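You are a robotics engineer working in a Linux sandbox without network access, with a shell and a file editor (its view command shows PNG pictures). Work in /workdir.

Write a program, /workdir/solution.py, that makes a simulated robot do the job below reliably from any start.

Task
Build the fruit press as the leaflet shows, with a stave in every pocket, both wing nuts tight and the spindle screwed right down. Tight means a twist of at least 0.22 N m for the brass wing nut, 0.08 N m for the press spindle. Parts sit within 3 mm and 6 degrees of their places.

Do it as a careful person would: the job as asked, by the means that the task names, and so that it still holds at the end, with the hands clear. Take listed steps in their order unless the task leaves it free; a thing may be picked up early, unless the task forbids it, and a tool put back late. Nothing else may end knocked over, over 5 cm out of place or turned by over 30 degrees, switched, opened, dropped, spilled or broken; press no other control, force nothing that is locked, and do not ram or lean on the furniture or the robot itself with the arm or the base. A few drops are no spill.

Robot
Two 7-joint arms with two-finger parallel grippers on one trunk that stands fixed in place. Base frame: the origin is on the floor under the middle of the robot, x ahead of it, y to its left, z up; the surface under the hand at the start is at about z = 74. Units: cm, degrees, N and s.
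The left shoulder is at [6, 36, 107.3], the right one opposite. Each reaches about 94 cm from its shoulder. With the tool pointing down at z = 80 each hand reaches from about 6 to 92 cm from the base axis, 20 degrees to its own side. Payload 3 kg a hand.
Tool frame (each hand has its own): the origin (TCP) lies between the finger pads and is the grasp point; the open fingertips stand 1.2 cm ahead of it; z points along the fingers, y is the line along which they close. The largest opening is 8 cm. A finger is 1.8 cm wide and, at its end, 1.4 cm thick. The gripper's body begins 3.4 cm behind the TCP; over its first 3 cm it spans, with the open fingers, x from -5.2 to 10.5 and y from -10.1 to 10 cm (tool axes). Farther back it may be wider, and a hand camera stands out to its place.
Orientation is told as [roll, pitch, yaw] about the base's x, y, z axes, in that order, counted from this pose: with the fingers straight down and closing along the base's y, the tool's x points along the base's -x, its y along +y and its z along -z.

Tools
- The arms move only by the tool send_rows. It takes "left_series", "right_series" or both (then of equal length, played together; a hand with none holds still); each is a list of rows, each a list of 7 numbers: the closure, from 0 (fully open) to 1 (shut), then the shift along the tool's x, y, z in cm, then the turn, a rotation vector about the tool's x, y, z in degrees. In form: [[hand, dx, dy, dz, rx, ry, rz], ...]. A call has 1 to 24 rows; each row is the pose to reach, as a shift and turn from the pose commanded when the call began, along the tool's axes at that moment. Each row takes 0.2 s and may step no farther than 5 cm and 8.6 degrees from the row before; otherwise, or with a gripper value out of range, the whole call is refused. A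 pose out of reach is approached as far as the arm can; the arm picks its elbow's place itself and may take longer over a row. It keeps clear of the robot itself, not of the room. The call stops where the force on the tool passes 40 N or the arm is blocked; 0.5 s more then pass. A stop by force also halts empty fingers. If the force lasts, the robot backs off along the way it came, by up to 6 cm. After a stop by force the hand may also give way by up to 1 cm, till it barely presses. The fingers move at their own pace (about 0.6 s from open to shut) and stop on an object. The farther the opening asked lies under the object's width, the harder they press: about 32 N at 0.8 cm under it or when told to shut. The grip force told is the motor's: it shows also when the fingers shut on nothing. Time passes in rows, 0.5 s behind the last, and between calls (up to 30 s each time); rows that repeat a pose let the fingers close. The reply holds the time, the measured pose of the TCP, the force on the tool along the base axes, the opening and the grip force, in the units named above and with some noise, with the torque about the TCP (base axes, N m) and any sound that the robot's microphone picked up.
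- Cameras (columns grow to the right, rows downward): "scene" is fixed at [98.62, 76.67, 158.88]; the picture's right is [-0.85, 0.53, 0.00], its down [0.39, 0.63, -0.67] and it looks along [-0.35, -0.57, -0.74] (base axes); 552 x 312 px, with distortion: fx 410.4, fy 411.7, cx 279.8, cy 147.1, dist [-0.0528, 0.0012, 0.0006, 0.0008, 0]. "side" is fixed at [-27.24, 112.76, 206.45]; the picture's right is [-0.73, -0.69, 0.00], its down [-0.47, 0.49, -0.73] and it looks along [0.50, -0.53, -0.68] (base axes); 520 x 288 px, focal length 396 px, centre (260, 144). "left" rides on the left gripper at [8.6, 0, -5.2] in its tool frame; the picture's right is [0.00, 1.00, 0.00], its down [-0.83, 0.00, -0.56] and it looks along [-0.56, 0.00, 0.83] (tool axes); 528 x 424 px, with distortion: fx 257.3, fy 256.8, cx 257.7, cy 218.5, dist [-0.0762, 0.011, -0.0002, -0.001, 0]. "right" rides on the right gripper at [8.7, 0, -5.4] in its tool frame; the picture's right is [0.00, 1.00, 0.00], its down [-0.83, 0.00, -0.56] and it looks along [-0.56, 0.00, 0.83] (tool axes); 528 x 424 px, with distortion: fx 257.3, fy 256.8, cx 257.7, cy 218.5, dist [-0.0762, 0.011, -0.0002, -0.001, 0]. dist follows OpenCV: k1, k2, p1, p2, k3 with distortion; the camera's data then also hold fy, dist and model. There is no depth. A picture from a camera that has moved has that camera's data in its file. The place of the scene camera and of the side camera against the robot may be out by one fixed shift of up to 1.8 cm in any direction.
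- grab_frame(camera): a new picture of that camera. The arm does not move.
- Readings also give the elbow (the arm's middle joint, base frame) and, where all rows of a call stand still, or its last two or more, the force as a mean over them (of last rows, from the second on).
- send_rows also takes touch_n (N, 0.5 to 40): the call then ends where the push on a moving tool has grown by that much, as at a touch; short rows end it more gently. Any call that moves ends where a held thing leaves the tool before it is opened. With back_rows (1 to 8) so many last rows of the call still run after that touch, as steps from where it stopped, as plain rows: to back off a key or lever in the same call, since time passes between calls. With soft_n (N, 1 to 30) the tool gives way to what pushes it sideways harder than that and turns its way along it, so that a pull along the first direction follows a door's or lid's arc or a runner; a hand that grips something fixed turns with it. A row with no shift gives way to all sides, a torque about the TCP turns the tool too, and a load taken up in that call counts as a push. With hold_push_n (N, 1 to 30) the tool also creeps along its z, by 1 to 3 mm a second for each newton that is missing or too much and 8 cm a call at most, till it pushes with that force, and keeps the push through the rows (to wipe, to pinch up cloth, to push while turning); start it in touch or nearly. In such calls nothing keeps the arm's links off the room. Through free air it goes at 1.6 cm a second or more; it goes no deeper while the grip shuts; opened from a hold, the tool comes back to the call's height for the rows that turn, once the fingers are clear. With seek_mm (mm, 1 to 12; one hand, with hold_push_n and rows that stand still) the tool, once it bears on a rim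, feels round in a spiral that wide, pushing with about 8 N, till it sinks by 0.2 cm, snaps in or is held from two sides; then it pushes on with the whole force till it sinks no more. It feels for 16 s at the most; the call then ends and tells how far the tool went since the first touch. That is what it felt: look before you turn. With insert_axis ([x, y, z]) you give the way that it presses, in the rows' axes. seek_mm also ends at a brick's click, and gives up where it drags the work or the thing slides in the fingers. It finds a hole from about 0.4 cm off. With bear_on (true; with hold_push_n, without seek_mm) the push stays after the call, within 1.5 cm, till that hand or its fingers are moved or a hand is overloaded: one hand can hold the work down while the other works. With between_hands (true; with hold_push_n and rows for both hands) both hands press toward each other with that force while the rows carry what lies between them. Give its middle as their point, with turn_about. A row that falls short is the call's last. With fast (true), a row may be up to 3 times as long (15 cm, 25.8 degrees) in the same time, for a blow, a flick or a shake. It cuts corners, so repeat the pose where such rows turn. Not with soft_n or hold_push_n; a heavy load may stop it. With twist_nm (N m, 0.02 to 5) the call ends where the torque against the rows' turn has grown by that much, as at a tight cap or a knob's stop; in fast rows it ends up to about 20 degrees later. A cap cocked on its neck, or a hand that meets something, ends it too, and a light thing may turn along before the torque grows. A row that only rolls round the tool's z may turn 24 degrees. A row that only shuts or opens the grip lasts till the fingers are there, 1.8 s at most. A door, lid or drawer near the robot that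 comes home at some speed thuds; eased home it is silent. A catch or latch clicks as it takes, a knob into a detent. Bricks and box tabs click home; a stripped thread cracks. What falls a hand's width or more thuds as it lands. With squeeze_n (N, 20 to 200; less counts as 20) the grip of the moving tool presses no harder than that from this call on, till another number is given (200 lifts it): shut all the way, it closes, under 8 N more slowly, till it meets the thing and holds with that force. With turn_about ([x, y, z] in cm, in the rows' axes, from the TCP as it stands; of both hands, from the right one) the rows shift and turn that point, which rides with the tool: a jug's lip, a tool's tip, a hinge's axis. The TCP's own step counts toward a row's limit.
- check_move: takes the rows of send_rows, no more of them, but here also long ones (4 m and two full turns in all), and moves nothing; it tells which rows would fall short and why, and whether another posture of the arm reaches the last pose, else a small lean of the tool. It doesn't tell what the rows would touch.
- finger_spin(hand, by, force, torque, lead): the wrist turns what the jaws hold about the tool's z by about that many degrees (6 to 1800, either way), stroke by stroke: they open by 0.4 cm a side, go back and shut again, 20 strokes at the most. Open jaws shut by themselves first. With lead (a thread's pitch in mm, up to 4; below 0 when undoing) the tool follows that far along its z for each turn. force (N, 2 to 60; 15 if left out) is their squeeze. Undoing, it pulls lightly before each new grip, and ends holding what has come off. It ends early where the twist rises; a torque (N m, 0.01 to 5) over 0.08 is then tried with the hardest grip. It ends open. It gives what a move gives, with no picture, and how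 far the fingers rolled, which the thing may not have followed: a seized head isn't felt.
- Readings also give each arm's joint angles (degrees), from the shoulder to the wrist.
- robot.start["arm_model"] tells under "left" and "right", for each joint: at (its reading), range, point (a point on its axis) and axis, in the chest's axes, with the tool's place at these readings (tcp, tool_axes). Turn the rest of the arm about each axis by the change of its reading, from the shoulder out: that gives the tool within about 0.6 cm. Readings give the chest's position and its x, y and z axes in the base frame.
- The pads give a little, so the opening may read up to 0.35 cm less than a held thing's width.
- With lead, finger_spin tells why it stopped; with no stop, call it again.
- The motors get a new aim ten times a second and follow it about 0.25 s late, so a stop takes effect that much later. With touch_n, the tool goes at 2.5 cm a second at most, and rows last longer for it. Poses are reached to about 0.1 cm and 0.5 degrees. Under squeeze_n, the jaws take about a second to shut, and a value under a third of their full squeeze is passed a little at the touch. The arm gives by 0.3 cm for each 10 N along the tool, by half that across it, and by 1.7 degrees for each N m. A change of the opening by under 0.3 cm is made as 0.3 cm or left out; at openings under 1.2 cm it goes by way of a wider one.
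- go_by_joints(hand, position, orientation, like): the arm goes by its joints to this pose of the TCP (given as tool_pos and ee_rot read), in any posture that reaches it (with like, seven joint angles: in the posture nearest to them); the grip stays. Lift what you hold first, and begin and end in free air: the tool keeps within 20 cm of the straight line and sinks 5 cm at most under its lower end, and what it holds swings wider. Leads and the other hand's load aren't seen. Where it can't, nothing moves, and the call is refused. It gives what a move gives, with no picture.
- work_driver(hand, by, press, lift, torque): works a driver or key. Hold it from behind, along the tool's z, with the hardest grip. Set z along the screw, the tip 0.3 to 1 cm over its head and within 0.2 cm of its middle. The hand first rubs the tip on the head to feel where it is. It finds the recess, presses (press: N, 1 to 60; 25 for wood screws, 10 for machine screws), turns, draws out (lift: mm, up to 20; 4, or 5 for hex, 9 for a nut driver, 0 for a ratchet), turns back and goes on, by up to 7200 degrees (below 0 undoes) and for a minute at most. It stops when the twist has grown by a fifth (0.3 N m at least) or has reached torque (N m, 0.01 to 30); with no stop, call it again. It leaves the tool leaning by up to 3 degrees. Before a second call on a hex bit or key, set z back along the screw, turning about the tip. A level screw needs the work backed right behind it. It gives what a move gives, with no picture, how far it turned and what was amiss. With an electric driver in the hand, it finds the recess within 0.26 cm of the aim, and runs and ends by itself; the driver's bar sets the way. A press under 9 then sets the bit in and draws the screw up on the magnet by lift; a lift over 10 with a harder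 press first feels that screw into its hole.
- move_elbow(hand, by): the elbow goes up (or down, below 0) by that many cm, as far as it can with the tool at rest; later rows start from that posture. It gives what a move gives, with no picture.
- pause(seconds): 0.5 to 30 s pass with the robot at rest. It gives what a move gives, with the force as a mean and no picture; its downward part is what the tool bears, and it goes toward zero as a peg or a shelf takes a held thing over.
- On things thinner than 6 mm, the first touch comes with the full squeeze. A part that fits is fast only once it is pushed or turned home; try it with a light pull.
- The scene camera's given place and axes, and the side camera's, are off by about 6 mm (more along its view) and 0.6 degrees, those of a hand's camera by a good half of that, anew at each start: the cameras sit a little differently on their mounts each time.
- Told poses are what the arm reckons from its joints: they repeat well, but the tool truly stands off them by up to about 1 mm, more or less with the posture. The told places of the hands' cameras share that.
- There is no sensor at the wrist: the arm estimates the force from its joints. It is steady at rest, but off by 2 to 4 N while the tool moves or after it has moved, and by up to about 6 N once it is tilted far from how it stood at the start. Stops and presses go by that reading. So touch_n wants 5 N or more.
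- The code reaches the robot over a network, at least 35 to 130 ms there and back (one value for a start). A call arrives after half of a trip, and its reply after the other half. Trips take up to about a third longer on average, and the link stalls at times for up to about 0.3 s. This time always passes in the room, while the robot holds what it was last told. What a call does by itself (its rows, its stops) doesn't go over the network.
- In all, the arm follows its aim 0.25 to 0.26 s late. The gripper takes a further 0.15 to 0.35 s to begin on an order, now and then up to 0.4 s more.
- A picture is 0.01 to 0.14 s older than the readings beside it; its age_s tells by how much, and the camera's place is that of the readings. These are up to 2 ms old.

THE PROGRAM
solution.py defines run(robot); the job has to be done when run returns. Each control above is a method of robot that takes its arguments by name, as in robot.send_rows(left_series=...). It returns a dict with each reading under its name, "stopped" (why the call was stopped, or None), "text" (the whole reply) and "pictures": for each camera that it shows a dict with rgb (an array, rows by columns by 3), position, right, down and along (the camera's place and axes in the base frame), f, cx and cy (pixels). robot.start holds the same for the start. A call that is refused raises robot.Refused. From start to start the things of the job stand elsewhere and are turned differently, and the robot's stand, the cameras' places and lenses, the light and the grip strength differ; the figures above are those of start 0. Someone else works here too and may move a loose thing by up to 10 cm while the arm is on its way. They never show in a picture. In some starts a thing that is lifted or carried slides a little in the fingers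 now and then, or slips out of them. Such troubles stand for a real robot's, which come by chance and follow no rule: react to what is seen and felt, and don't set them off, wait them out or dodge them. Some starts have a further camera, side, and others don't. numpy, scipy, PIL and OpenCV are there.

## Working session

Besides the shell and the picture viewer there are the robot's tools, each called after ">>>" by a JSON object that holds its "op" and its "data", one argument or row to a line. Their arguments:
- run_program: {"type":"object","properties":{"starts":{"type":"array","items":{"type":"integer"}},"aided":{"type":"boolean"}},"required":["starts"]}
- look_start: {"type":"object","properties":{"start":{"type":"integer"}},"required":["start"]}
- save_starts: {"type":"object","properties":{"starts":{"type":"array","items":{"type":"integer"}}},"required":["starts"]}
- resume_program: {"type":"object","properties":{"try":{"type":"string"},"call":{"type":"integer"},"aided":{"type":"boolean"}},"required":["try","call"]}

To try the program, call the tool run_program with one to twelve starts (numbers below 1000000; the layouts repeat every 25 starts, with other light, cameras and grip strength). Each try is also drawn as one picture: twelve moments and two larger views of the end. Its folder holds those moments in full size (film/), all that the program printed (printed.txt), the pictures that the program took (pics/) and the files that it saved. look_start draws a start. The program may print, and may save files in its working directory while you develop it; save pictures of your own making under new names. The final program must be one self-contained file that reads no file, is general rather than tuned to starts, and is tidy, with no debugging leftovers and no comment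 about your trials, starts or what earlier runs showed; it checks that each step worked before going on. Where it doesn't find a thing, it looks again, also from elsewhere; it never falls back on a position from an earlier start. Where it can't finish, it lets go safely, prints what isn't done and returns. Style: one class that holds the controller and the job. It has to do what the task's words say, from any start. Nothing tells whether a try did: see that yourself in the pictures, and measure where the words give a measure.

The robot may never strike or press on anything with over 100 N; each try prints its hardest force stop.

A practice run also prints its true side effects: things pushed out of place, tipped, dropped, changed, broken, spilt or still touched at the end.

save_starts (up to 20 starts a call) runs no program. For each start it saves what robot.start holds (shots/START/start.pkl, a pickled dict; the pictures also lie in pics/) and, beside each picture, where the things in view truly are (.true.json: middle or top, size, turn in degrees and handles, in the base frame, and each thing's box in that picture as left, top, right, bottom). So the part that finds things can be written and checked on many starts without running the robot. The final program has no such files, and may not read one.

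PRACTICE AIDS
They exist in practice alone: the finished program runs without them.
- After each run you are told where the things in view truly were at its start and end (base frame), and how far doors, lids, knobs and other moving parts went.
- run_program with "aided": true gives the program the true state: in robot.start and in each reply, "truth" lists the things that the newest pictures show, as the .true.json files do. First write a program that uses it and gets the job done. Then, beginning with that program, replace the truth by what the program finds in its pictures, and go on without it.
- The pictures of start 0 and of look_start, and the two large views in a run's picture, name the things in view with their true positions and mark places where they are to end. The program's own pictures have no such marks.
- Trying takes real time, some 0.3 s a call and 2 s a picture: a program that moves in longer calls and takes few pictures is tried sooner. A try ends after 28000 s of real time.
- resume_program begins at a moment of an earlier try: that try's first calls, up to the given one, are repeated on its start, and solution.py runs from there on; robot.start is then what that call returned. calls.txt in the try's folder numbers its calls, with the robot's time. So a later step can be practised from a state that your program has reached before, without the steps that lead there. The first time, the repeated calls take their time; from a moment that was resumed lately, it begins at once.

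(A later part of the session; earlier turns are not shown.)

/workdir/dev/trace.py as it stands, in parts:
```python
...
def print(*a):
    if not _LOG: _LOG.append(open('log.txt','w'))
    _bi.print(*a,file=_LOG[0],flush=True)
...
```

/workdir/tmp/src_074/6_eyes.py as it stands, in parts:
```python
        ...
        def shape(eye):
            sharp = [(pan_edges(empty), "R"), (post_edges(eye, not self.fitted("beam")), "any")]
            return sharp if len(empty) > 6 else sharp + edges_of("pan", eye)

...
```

View /workdir/tmp/a.png

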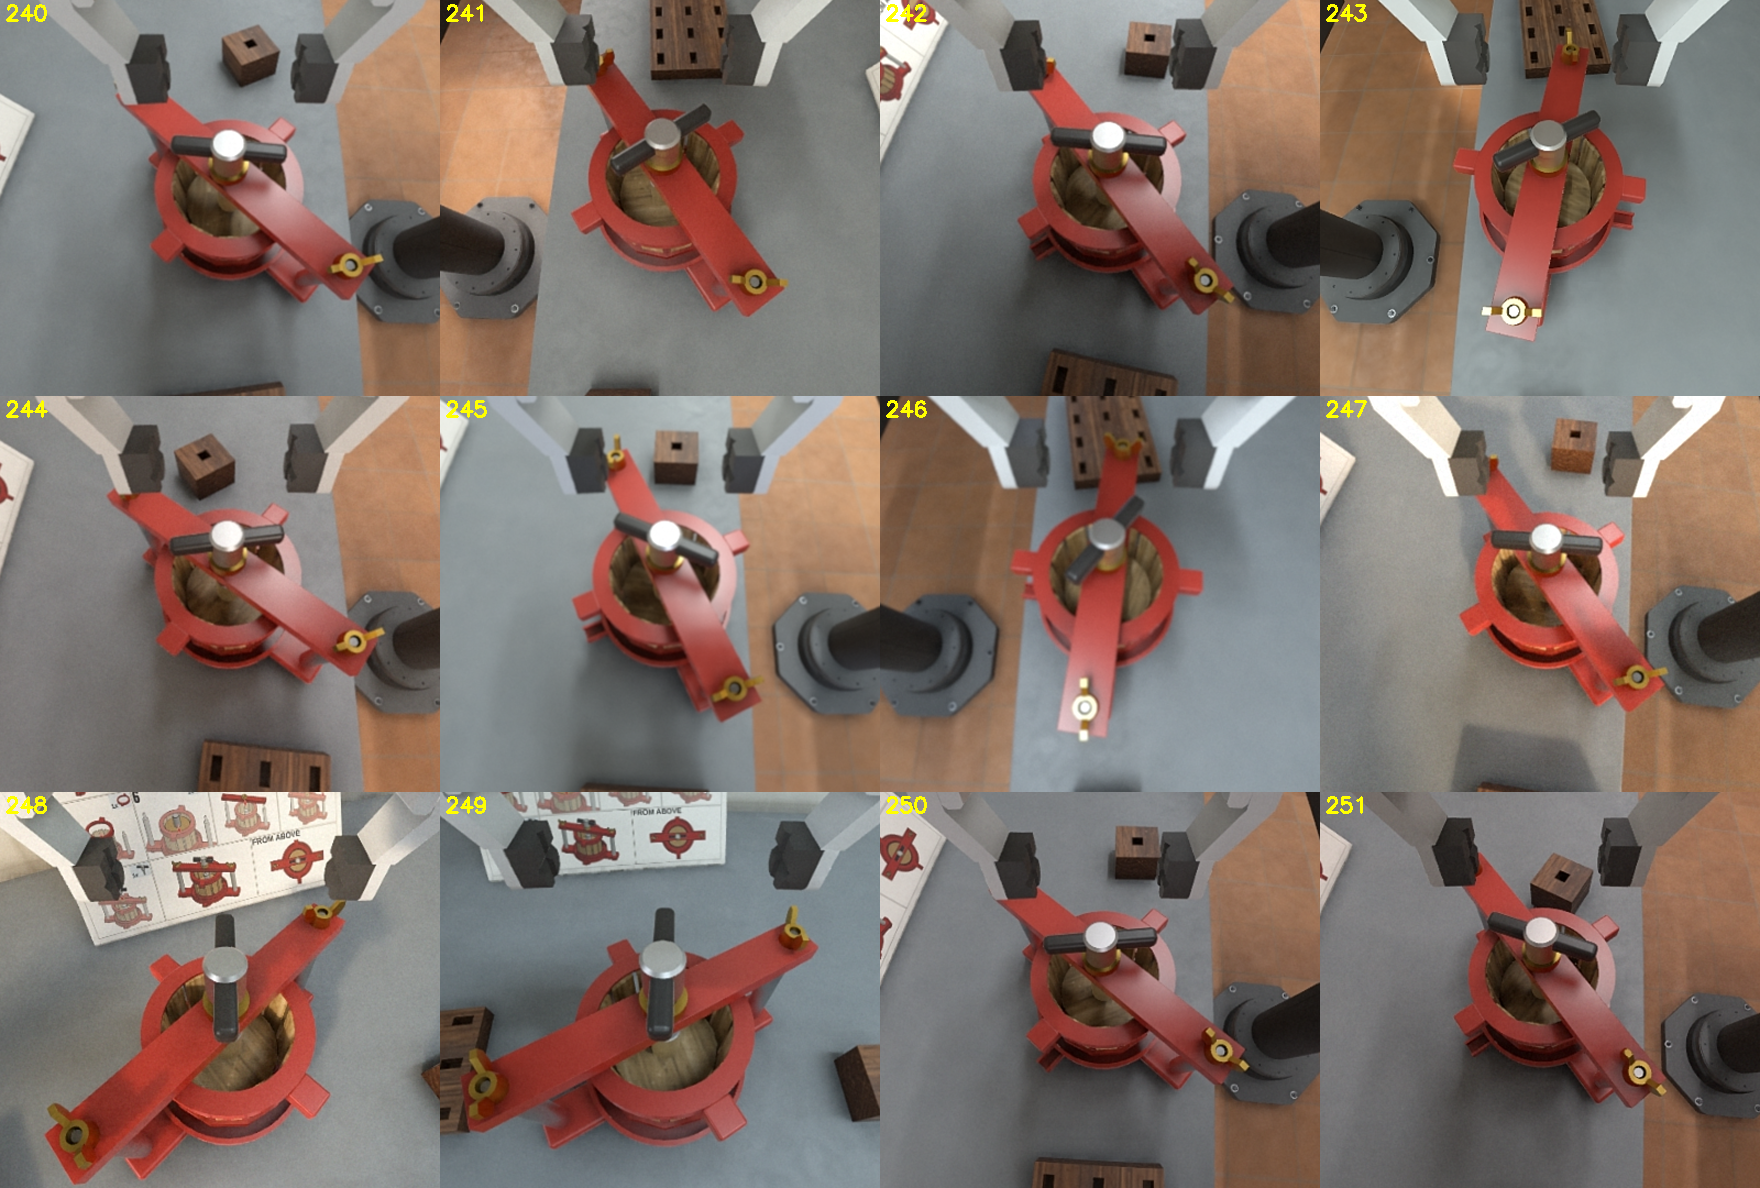

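```bash
cd /workdir && cat > tmp/ends2.py <<'E'
import sys,glob,cv2,numpy as np
ims=[]
for n in (229,232,237,240,244,247,250,251):
    d=glob.glob(f'/workdir/runs/07[45]_start{n}')[0]
    f=sorted(glob.glob(d+'/pics/*.png'))[-2]; im=cv2.imread(f)[::-1,::-1].copy()
    im=cv2.resize(im,None,fx=0.8,fy=0.8,interpolation=cv2.INTER_AREA)
    cv2.putText(im,d[-3:],(5,20),0,0.7,(0,255,255),2); ims.append(im)
cv2.imwrite('/workdir/tmp/a.png',np.vstack([np.hstack(ims[k:k+4]) for k in range(0,len(ims),4)]))
E
python3 tmp/ends2.py; head -c 700 runs/075_start243/calls.txt; echo; ls runs/075_start243/pics | grep png | tr '\n' ' ' | cut -c1-2000; cat tmp/tp.py
```

```text
1 2.6 s send_rows
2 4.6 s send_rows
3 5.4 s send_rows
4 5.5 s grab_frame
5 8.1 s send_rows
6 8.9 s send_rows
7 9.0 s grab_frame
8 12.0 s send_rows
9 15.1 s send_rows
10 15.8 s send_rows
11 15.9 s grab_frame
12 18.5 s send_rows
13 19.3 s send_rows
14 19.4 s grab_frame
15 29.3 s send_rows
16 32.2 s send_rows
17 33.0 s send_rows
18 33.1 s grab_frame
19 36.8 s send_rows
20 37.6 s send_rows
21 37.6 s grab_frame
22 42.2 s send_rows
23 43.0 s send_rows
24 43.0 s grab_frame
25 45.5 s send_rows
26 46.2 s send_rows
27 46.3 s grab_frame
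28 49.6 s send_rows
29 50.4 s send_rows
30 50.6 s grab_frame
31 55.1 s send_rows
32 59.3 s send_rows
33 60.1 s send_rows
34 60.2 s grab_frame
35 61.6 s send_rows
36 62.
000_left.png 000_right.png 000_scene.png 000_side.png 005_right.png 008_right.png 013_left.png 017_left.png 022_right.png 026_right.png 030_right.png 033_right.png 037_right.png 043_left.png 065_right.png 069_right.png 073_right.png 078_left.png 081_left.png 085_left.png 088_left.png 092_left.png 095_left.png 104_right.png 107_right.png 111_right.png 114_right.png 118_right.png 121_right.png 127_right.png 131_right.png 134_right.png 137_right.png 141_right.png 144_right.png 147_right.png 151_right.png 155_left.png 166_left.png 176_left.png 180_left.png 190_left.png 198_left.png 202_left.png 211_left.png 220_left.png 223_left.png 233_left.png 242_left.png 245_left.png 255_left.png 264_left.png 267_left.png 277_left.png 287_left.png 290_left.png 299_left.png 308_left.png 317_left.png 321_left.png 330_left.png 340_left.png 343_left.png 352_left.png 364_left.png 367_left.png 376_left.png 386_left.png 389_left.png 399_left.png 410_left.png 413_left.png 423_left.png 432_left.png 435_left.png 445_left.png 456_left.png 460_right.png 470_right.png 478_right.png 484_left.png 496_left.png 499_left.png 502_left.png 505_left.png 508_left.png 518_left.png 529_left.png 534_right.png 544_right.png 553_right.png 560_right.png 563_right.png 574_right.png 651_right.png 662_right.png 744_right.png 747_right.png 762_right.png 772_right.png 786_right.png 876_right.png 879_right.png 
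import sys,cv2,numpy as np,glob,os
d,cols,sc=sys.argv[1],int(sys.argv[2]),float(sys.argv[3]); ims=[]
for n in sys.argv[4:]:
    f=sorted(glob.glob(f'runs/{d}/pics/{int(n):03d}_*.png'))[0]; im=cv2.resize(cv2.imread(f),None,fx=sc,fy=sc,interpolation=cv2.INTER_AREA if sc<1 else cv2.INTER_CUBIC)
    cv2.putText(im,os.path.basename(f)[:-4],(3,14),0,0.5,(0,255,255),1); ims.append(im)
while len(ims)%cols: ims.append(np.zeros_like(ims[0]))
cv2.imwrite('tmp/a.png',np.vstack([np.hstack(ims[k:k+cols]) for k in range(0,len(ims),cols)]))
```

View /workdir/tmp/a.png

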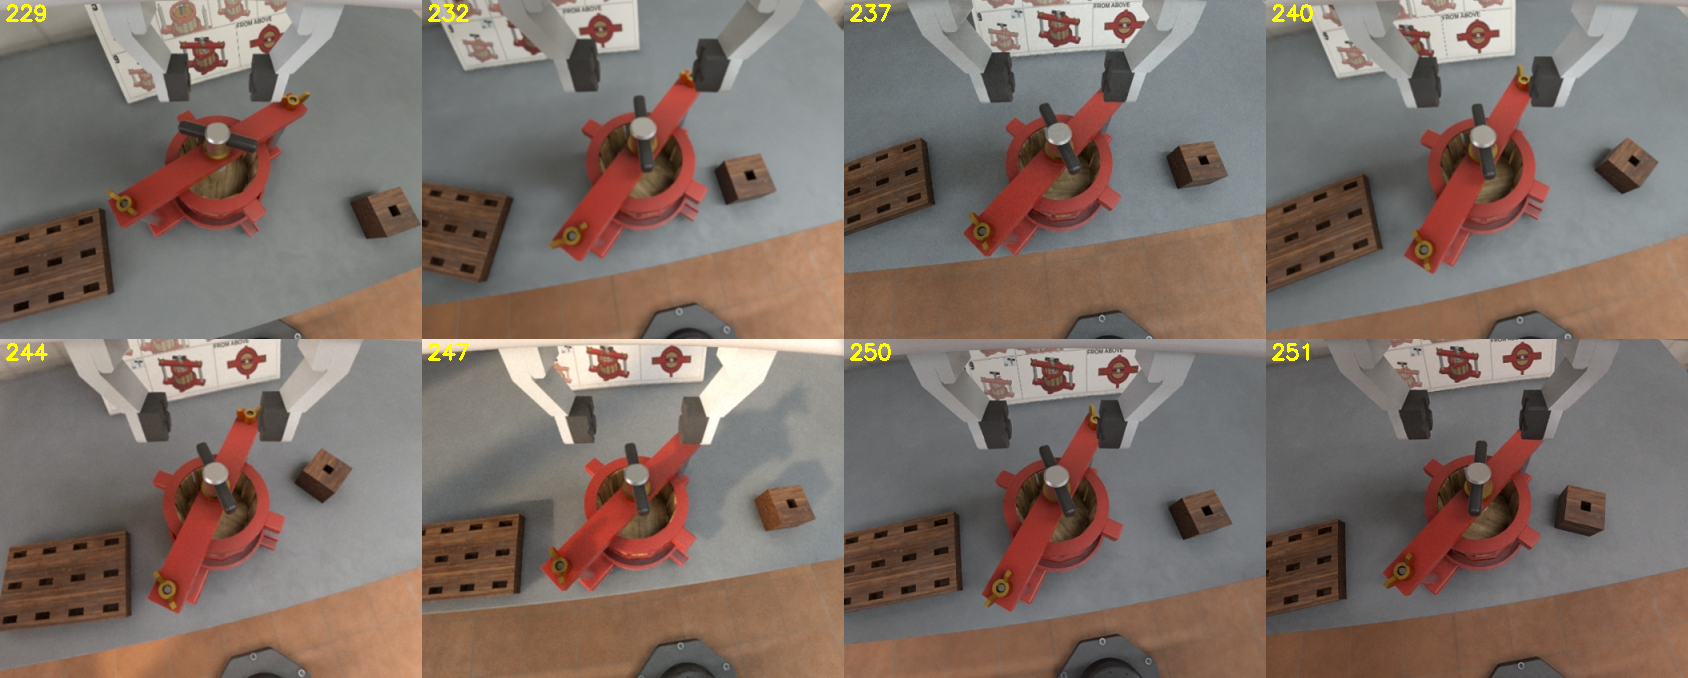

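```bash
cd /workdir && python3 tmp/tp.py 075_start243 4 0.8 484 496 499 508 && cp tmp/a.png tmp/b.png; ls runs/075_start248/pics | grep png | tr '\n' ' ' | cut -c850-1900; ls runs/074_start237/pics | grep png | tail -n 9 | tr '\n' ' '; ls runs/075_start247/pics | grep png | tail -n 9| tr '\n' ' '; ls runs/075_start251/pics | grep png | tail -n 9| tr '\n' ' '
python3 - <<'E'
import glob,cv2,numpy as np
ims=[]
for n in (237,247,251):
    d=glob.glob(f'/workdir/runs/07[45]_start{n}')[0]
    im=cv2.imread(sorted(glob.glob(d+'/film/*.png'))[-1]); im=cv2.resize(im,(563,338),interpolation=cv2.INTER_AREA)
    cv2.putText(im,str(n),(5,20),0,0.7,(0,255,255),2); ims.append(im)
a=np.hstack(ims); b=cv2.imread('/workdir/tmp/b.png'); w=min(a.shape[1],b.shape[1])
cv2.imwrite('/workdir/tmp/a.png',np.vstack([a[:,:w],b[:,:w]]))
E
```

```text
left.png 326_left.png 329_left.png 339_left.png 350_left.png 353_left.png 363_left.png 374_left.png 378_left.png 387_left.png 398_left.png 402_left.png 411_left.png 419_left.png 422_left.png 432_left.png 443_left.png 446_left.png 457_left.png 466_left.png 469_left.png 472_left.png 476_left.png 480_left.png 483_left.png 494_left.png 497_left.png 500_left.png 507_right.png 520_left.png 523_left.png 526_left.png 531_left.png 535_left.png 538_left.png 541_left.png 545_left.png 548_left.png 551_left.png 555_left.png 559_left.png 569_left.png 572_left.png 575_left.png 583_right.png 593_right.png 603_right.png 616_left.png 619_left.png 622_left.png 631_left.png 642_left.png 646_right.png 655_right.png 664_right.png 668_left.png 678_left.png 686_left.png 690_right.png 701_right.png 709_right.png 712_right.png 722_right.png 810_right.png 823_right.png 908_left.png 912_left.png 924_left.png 934_left.png 
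653_right.png 664_right.png 745_left.png 749_right.png 762_right.png 771_right.png 785_left.png 876_left.png 879_left.png 621_right.png 632_right.png 717_left.png 721_right.png 736_right.png 745_right.png 759_left.png 871_left.png 874_left.png 576_right.png 663_left.png 676_left.png 784_left.png 788_right.png 798_right.png 811_left.png 907_left.png 910_left.png 
```

View /workdir/tmp/a.png

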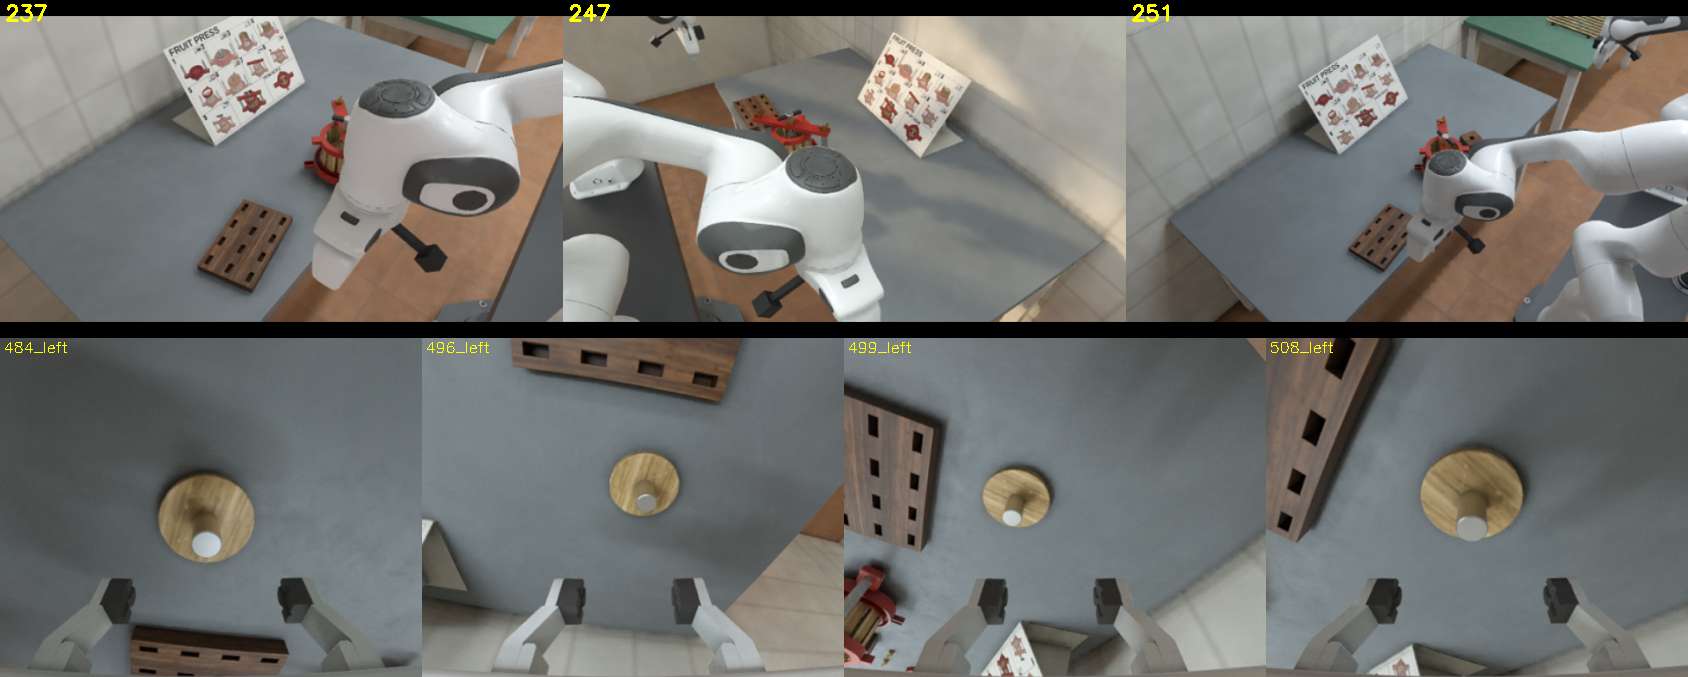

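```bash
cd /workdir && python3 tmp/tp.py 075_start248 4 0.75 497 500 507 520 523 526 531 535 538 551 555 569; sed -n '440,520p' runs/075_start248/calls.txt | awk '{printf "%s %s %s | ",$1,$2,$4}' | cut -c1-2200
```

```text
440 673.8 send_rows | 441 674.9 send_rows | 442 676.3 send_rows | 443 680.7 send_rows | 444 682.9 send_rows | 445 683.6 send_rows | 446 683.7 grab_frame | 447 687.5 send_rows | 448 688.2 send_rows | 449 688.3 grab_frame | 450 692.5 send_rows | 451 693.3 send_rows | 452 693.4 grab_frame | 453 698.0 send_rows | 454 701.2 send_rows | 455 706.0 go_by_joints | 456 710.5 send_rows | 457 713.6 send_rows | 458 714.4 send_rows | 459 714.5 grab_frame | 460 715.7 send_rows | 461 716.7 send_rows | 462 718.6 send_rows | 463 719.4 send_rows | 464 720.6 send_rows | 465 721.9 send_rows | 466 723.0 send_rows | 467 727.2 send_rows | 468 730.0 send_rows | 469 733.0 send_rows | 470 733.8 send_rows | 471 733.8 grab_frame | 472 737.5 send_rows | 473 738.2 send_rows | 474 738.3 grab_frame | 475 742.5 send_rows | 476 743.2 send_rows | 477 743.3 grab_frame | 478 747.2 send_rows | 479 750.5 send_rows | 480 753.1 send_rows | 481 753.9 send_rows | 482 753.9 grab_frame | 483 758.0 send_rows | 484 758.8 send_rows | 485 758.9 grab_frame | 486 762.5 send_rows | 487 763.3 send_rows | 488 763.4 grab_frame | 489 767.4 send_rows | 490 768.2 send_rows | 491 768.2 grab_frame | 492 773.0 send_rows | 493 776.0 send_rows | 494 776.7 send_rows | 495 777.0 grab_frame | 496 780.6 send_rows | 497 781.4 send_rows | 498 781.4 grab_frame | 499 785.5 send_rows | 500 786.2 send_rows | 501 786.3 grab_frame | 502 791.2 send_rows | 503 794.2 send_rows | 504 795.0 send_rows | 505 795.0 grab_frame | 506 798.7 send_rows | 507 799.5 send_rows | 508 799.5 grab_frame | 509 805.0 send_rows | 510 806.8 send_rows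 | 511 811.3 send_rows | 512 813.2 send_rows | 513 814.4 send_rows | 514 815.8 send_rows | 515 820.1 send_rows | 516 822.3 send_rows | 517 823.1 send_rows | 518 823.1 grab_frame | 519 826.9 send_rows | 520 827.7 send_rows | 
```

View /workdir/tmp/a.png

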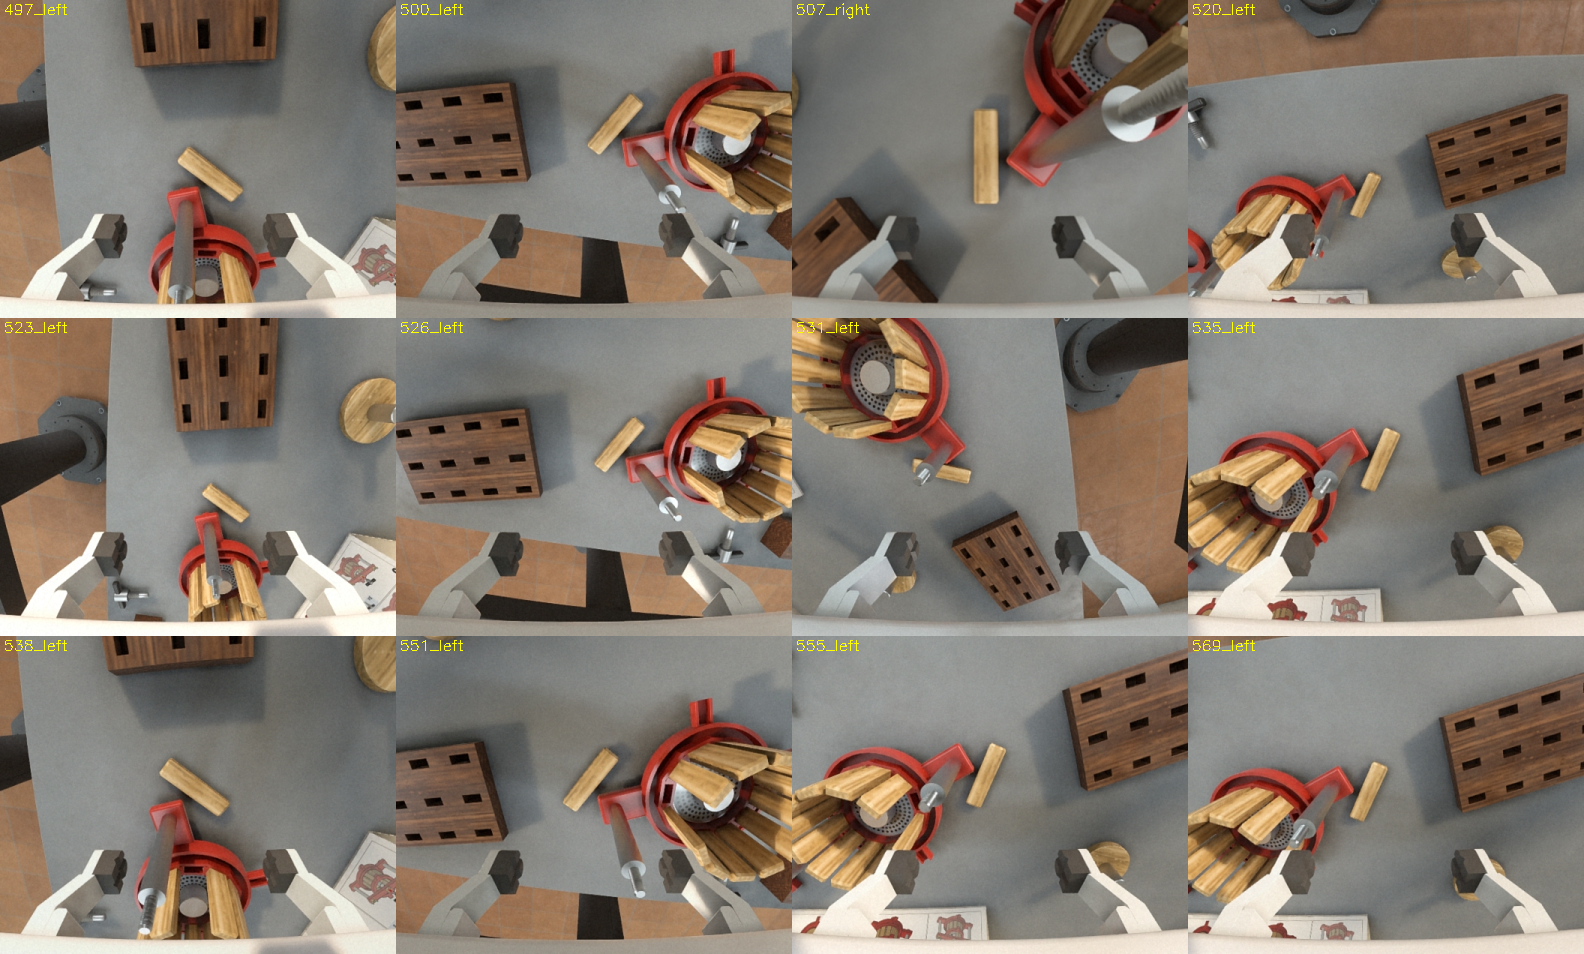

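```bash
cd /workdir && python3 tmp/tp.py 075_start248 4 0.75 559 572 575 583 593 603 616 622 631 642 655 668
```

```text
(no output)
```

View /workdir/tmp/a.png

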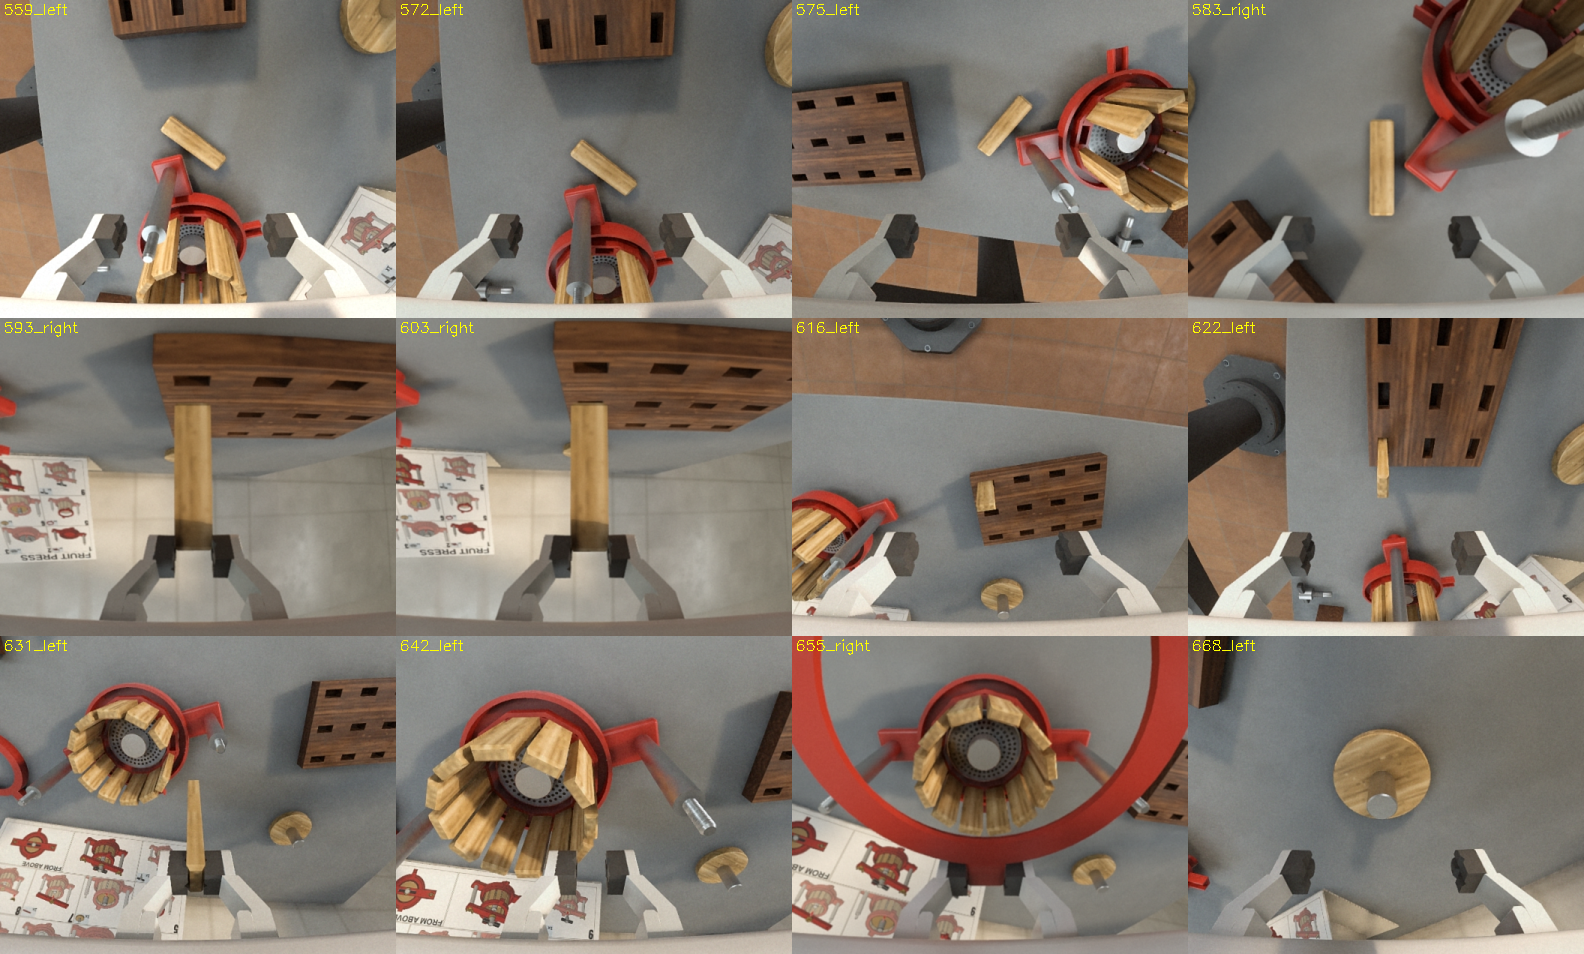

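```bash
cd /workdir && cmp solution.py tmp/solution_074.py && echo same && head -n 22 solution.py && grep -n "#" solution.py | cut -c1-170 && grep -n -i "trial\|debug\|earlier run\|layout\|todo\|pickle\|open(" solution.py; grep -c "print(" solution.py; python3 -m pyflakes solution.py 2>&1 | head
```

```text
same
"""Builds the fruit press: pan, drain plate, twelve staves, hoop, pressure plate, beam, wing nuts, spindle.

Lengths are in cm and angles in degrees. A pose is a 4 x 4 matrix. A part's frame has its origin
in the middle of its underside and z up, as it sits in the finished press.
"""
import contextlib
import functools
import itertools
import math
from types import SimpleNamespace

import cv2
import numpy as np
from scipy.ndimage import gaussian_filter, gaussian_filter1d, map_coordinates, median_filter
from scipy.spatial.transform import Rotation

TABLE = 74.0
UP = np.array([0.0, 0.0, 1.0])
TOOL_DOWN = np.diag([-1.0, 1.0, -1.0])


# ---------------------------------------------------------------- poses
22:# ---------------------------------------------------------------- poses
102:# ---------------------------------------------------------------- the parts
116:# The eight ways in which a stave lies along x with its middle over the origin, and how wide it is then.
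120:# How deep a threaded part goes before its thread meets, its height when home, its pitch, how far the fingers must rise to pass
121:# over it, and the twist (N m) to leave it with.
125:# Where each part is set down in the pan's frame, in the leaflet's order; threaded parts are screwed on from there.
138:# An edge is a row of nine numbers: a point, its tangent, and the normal along which the colour fades.
350:# Moves that leave most of a part's edges where they were.
387:# ---------------------------------------------------------------- pictures
694:# ---------------------------------------------------------------- room for the hands
707:# The steps aside in which a hole is felt for, and the spots at which a part can be pressed on to drag it.
863:    # ------------------------------------------------------------ arms
997:    # ------------------------------------------------------------ eyes
1332:    # ------------------------------------------------------------ handling
1609:    # ------------------------------------------------------------ the job
4
python3.13: No module named pyflakes
```

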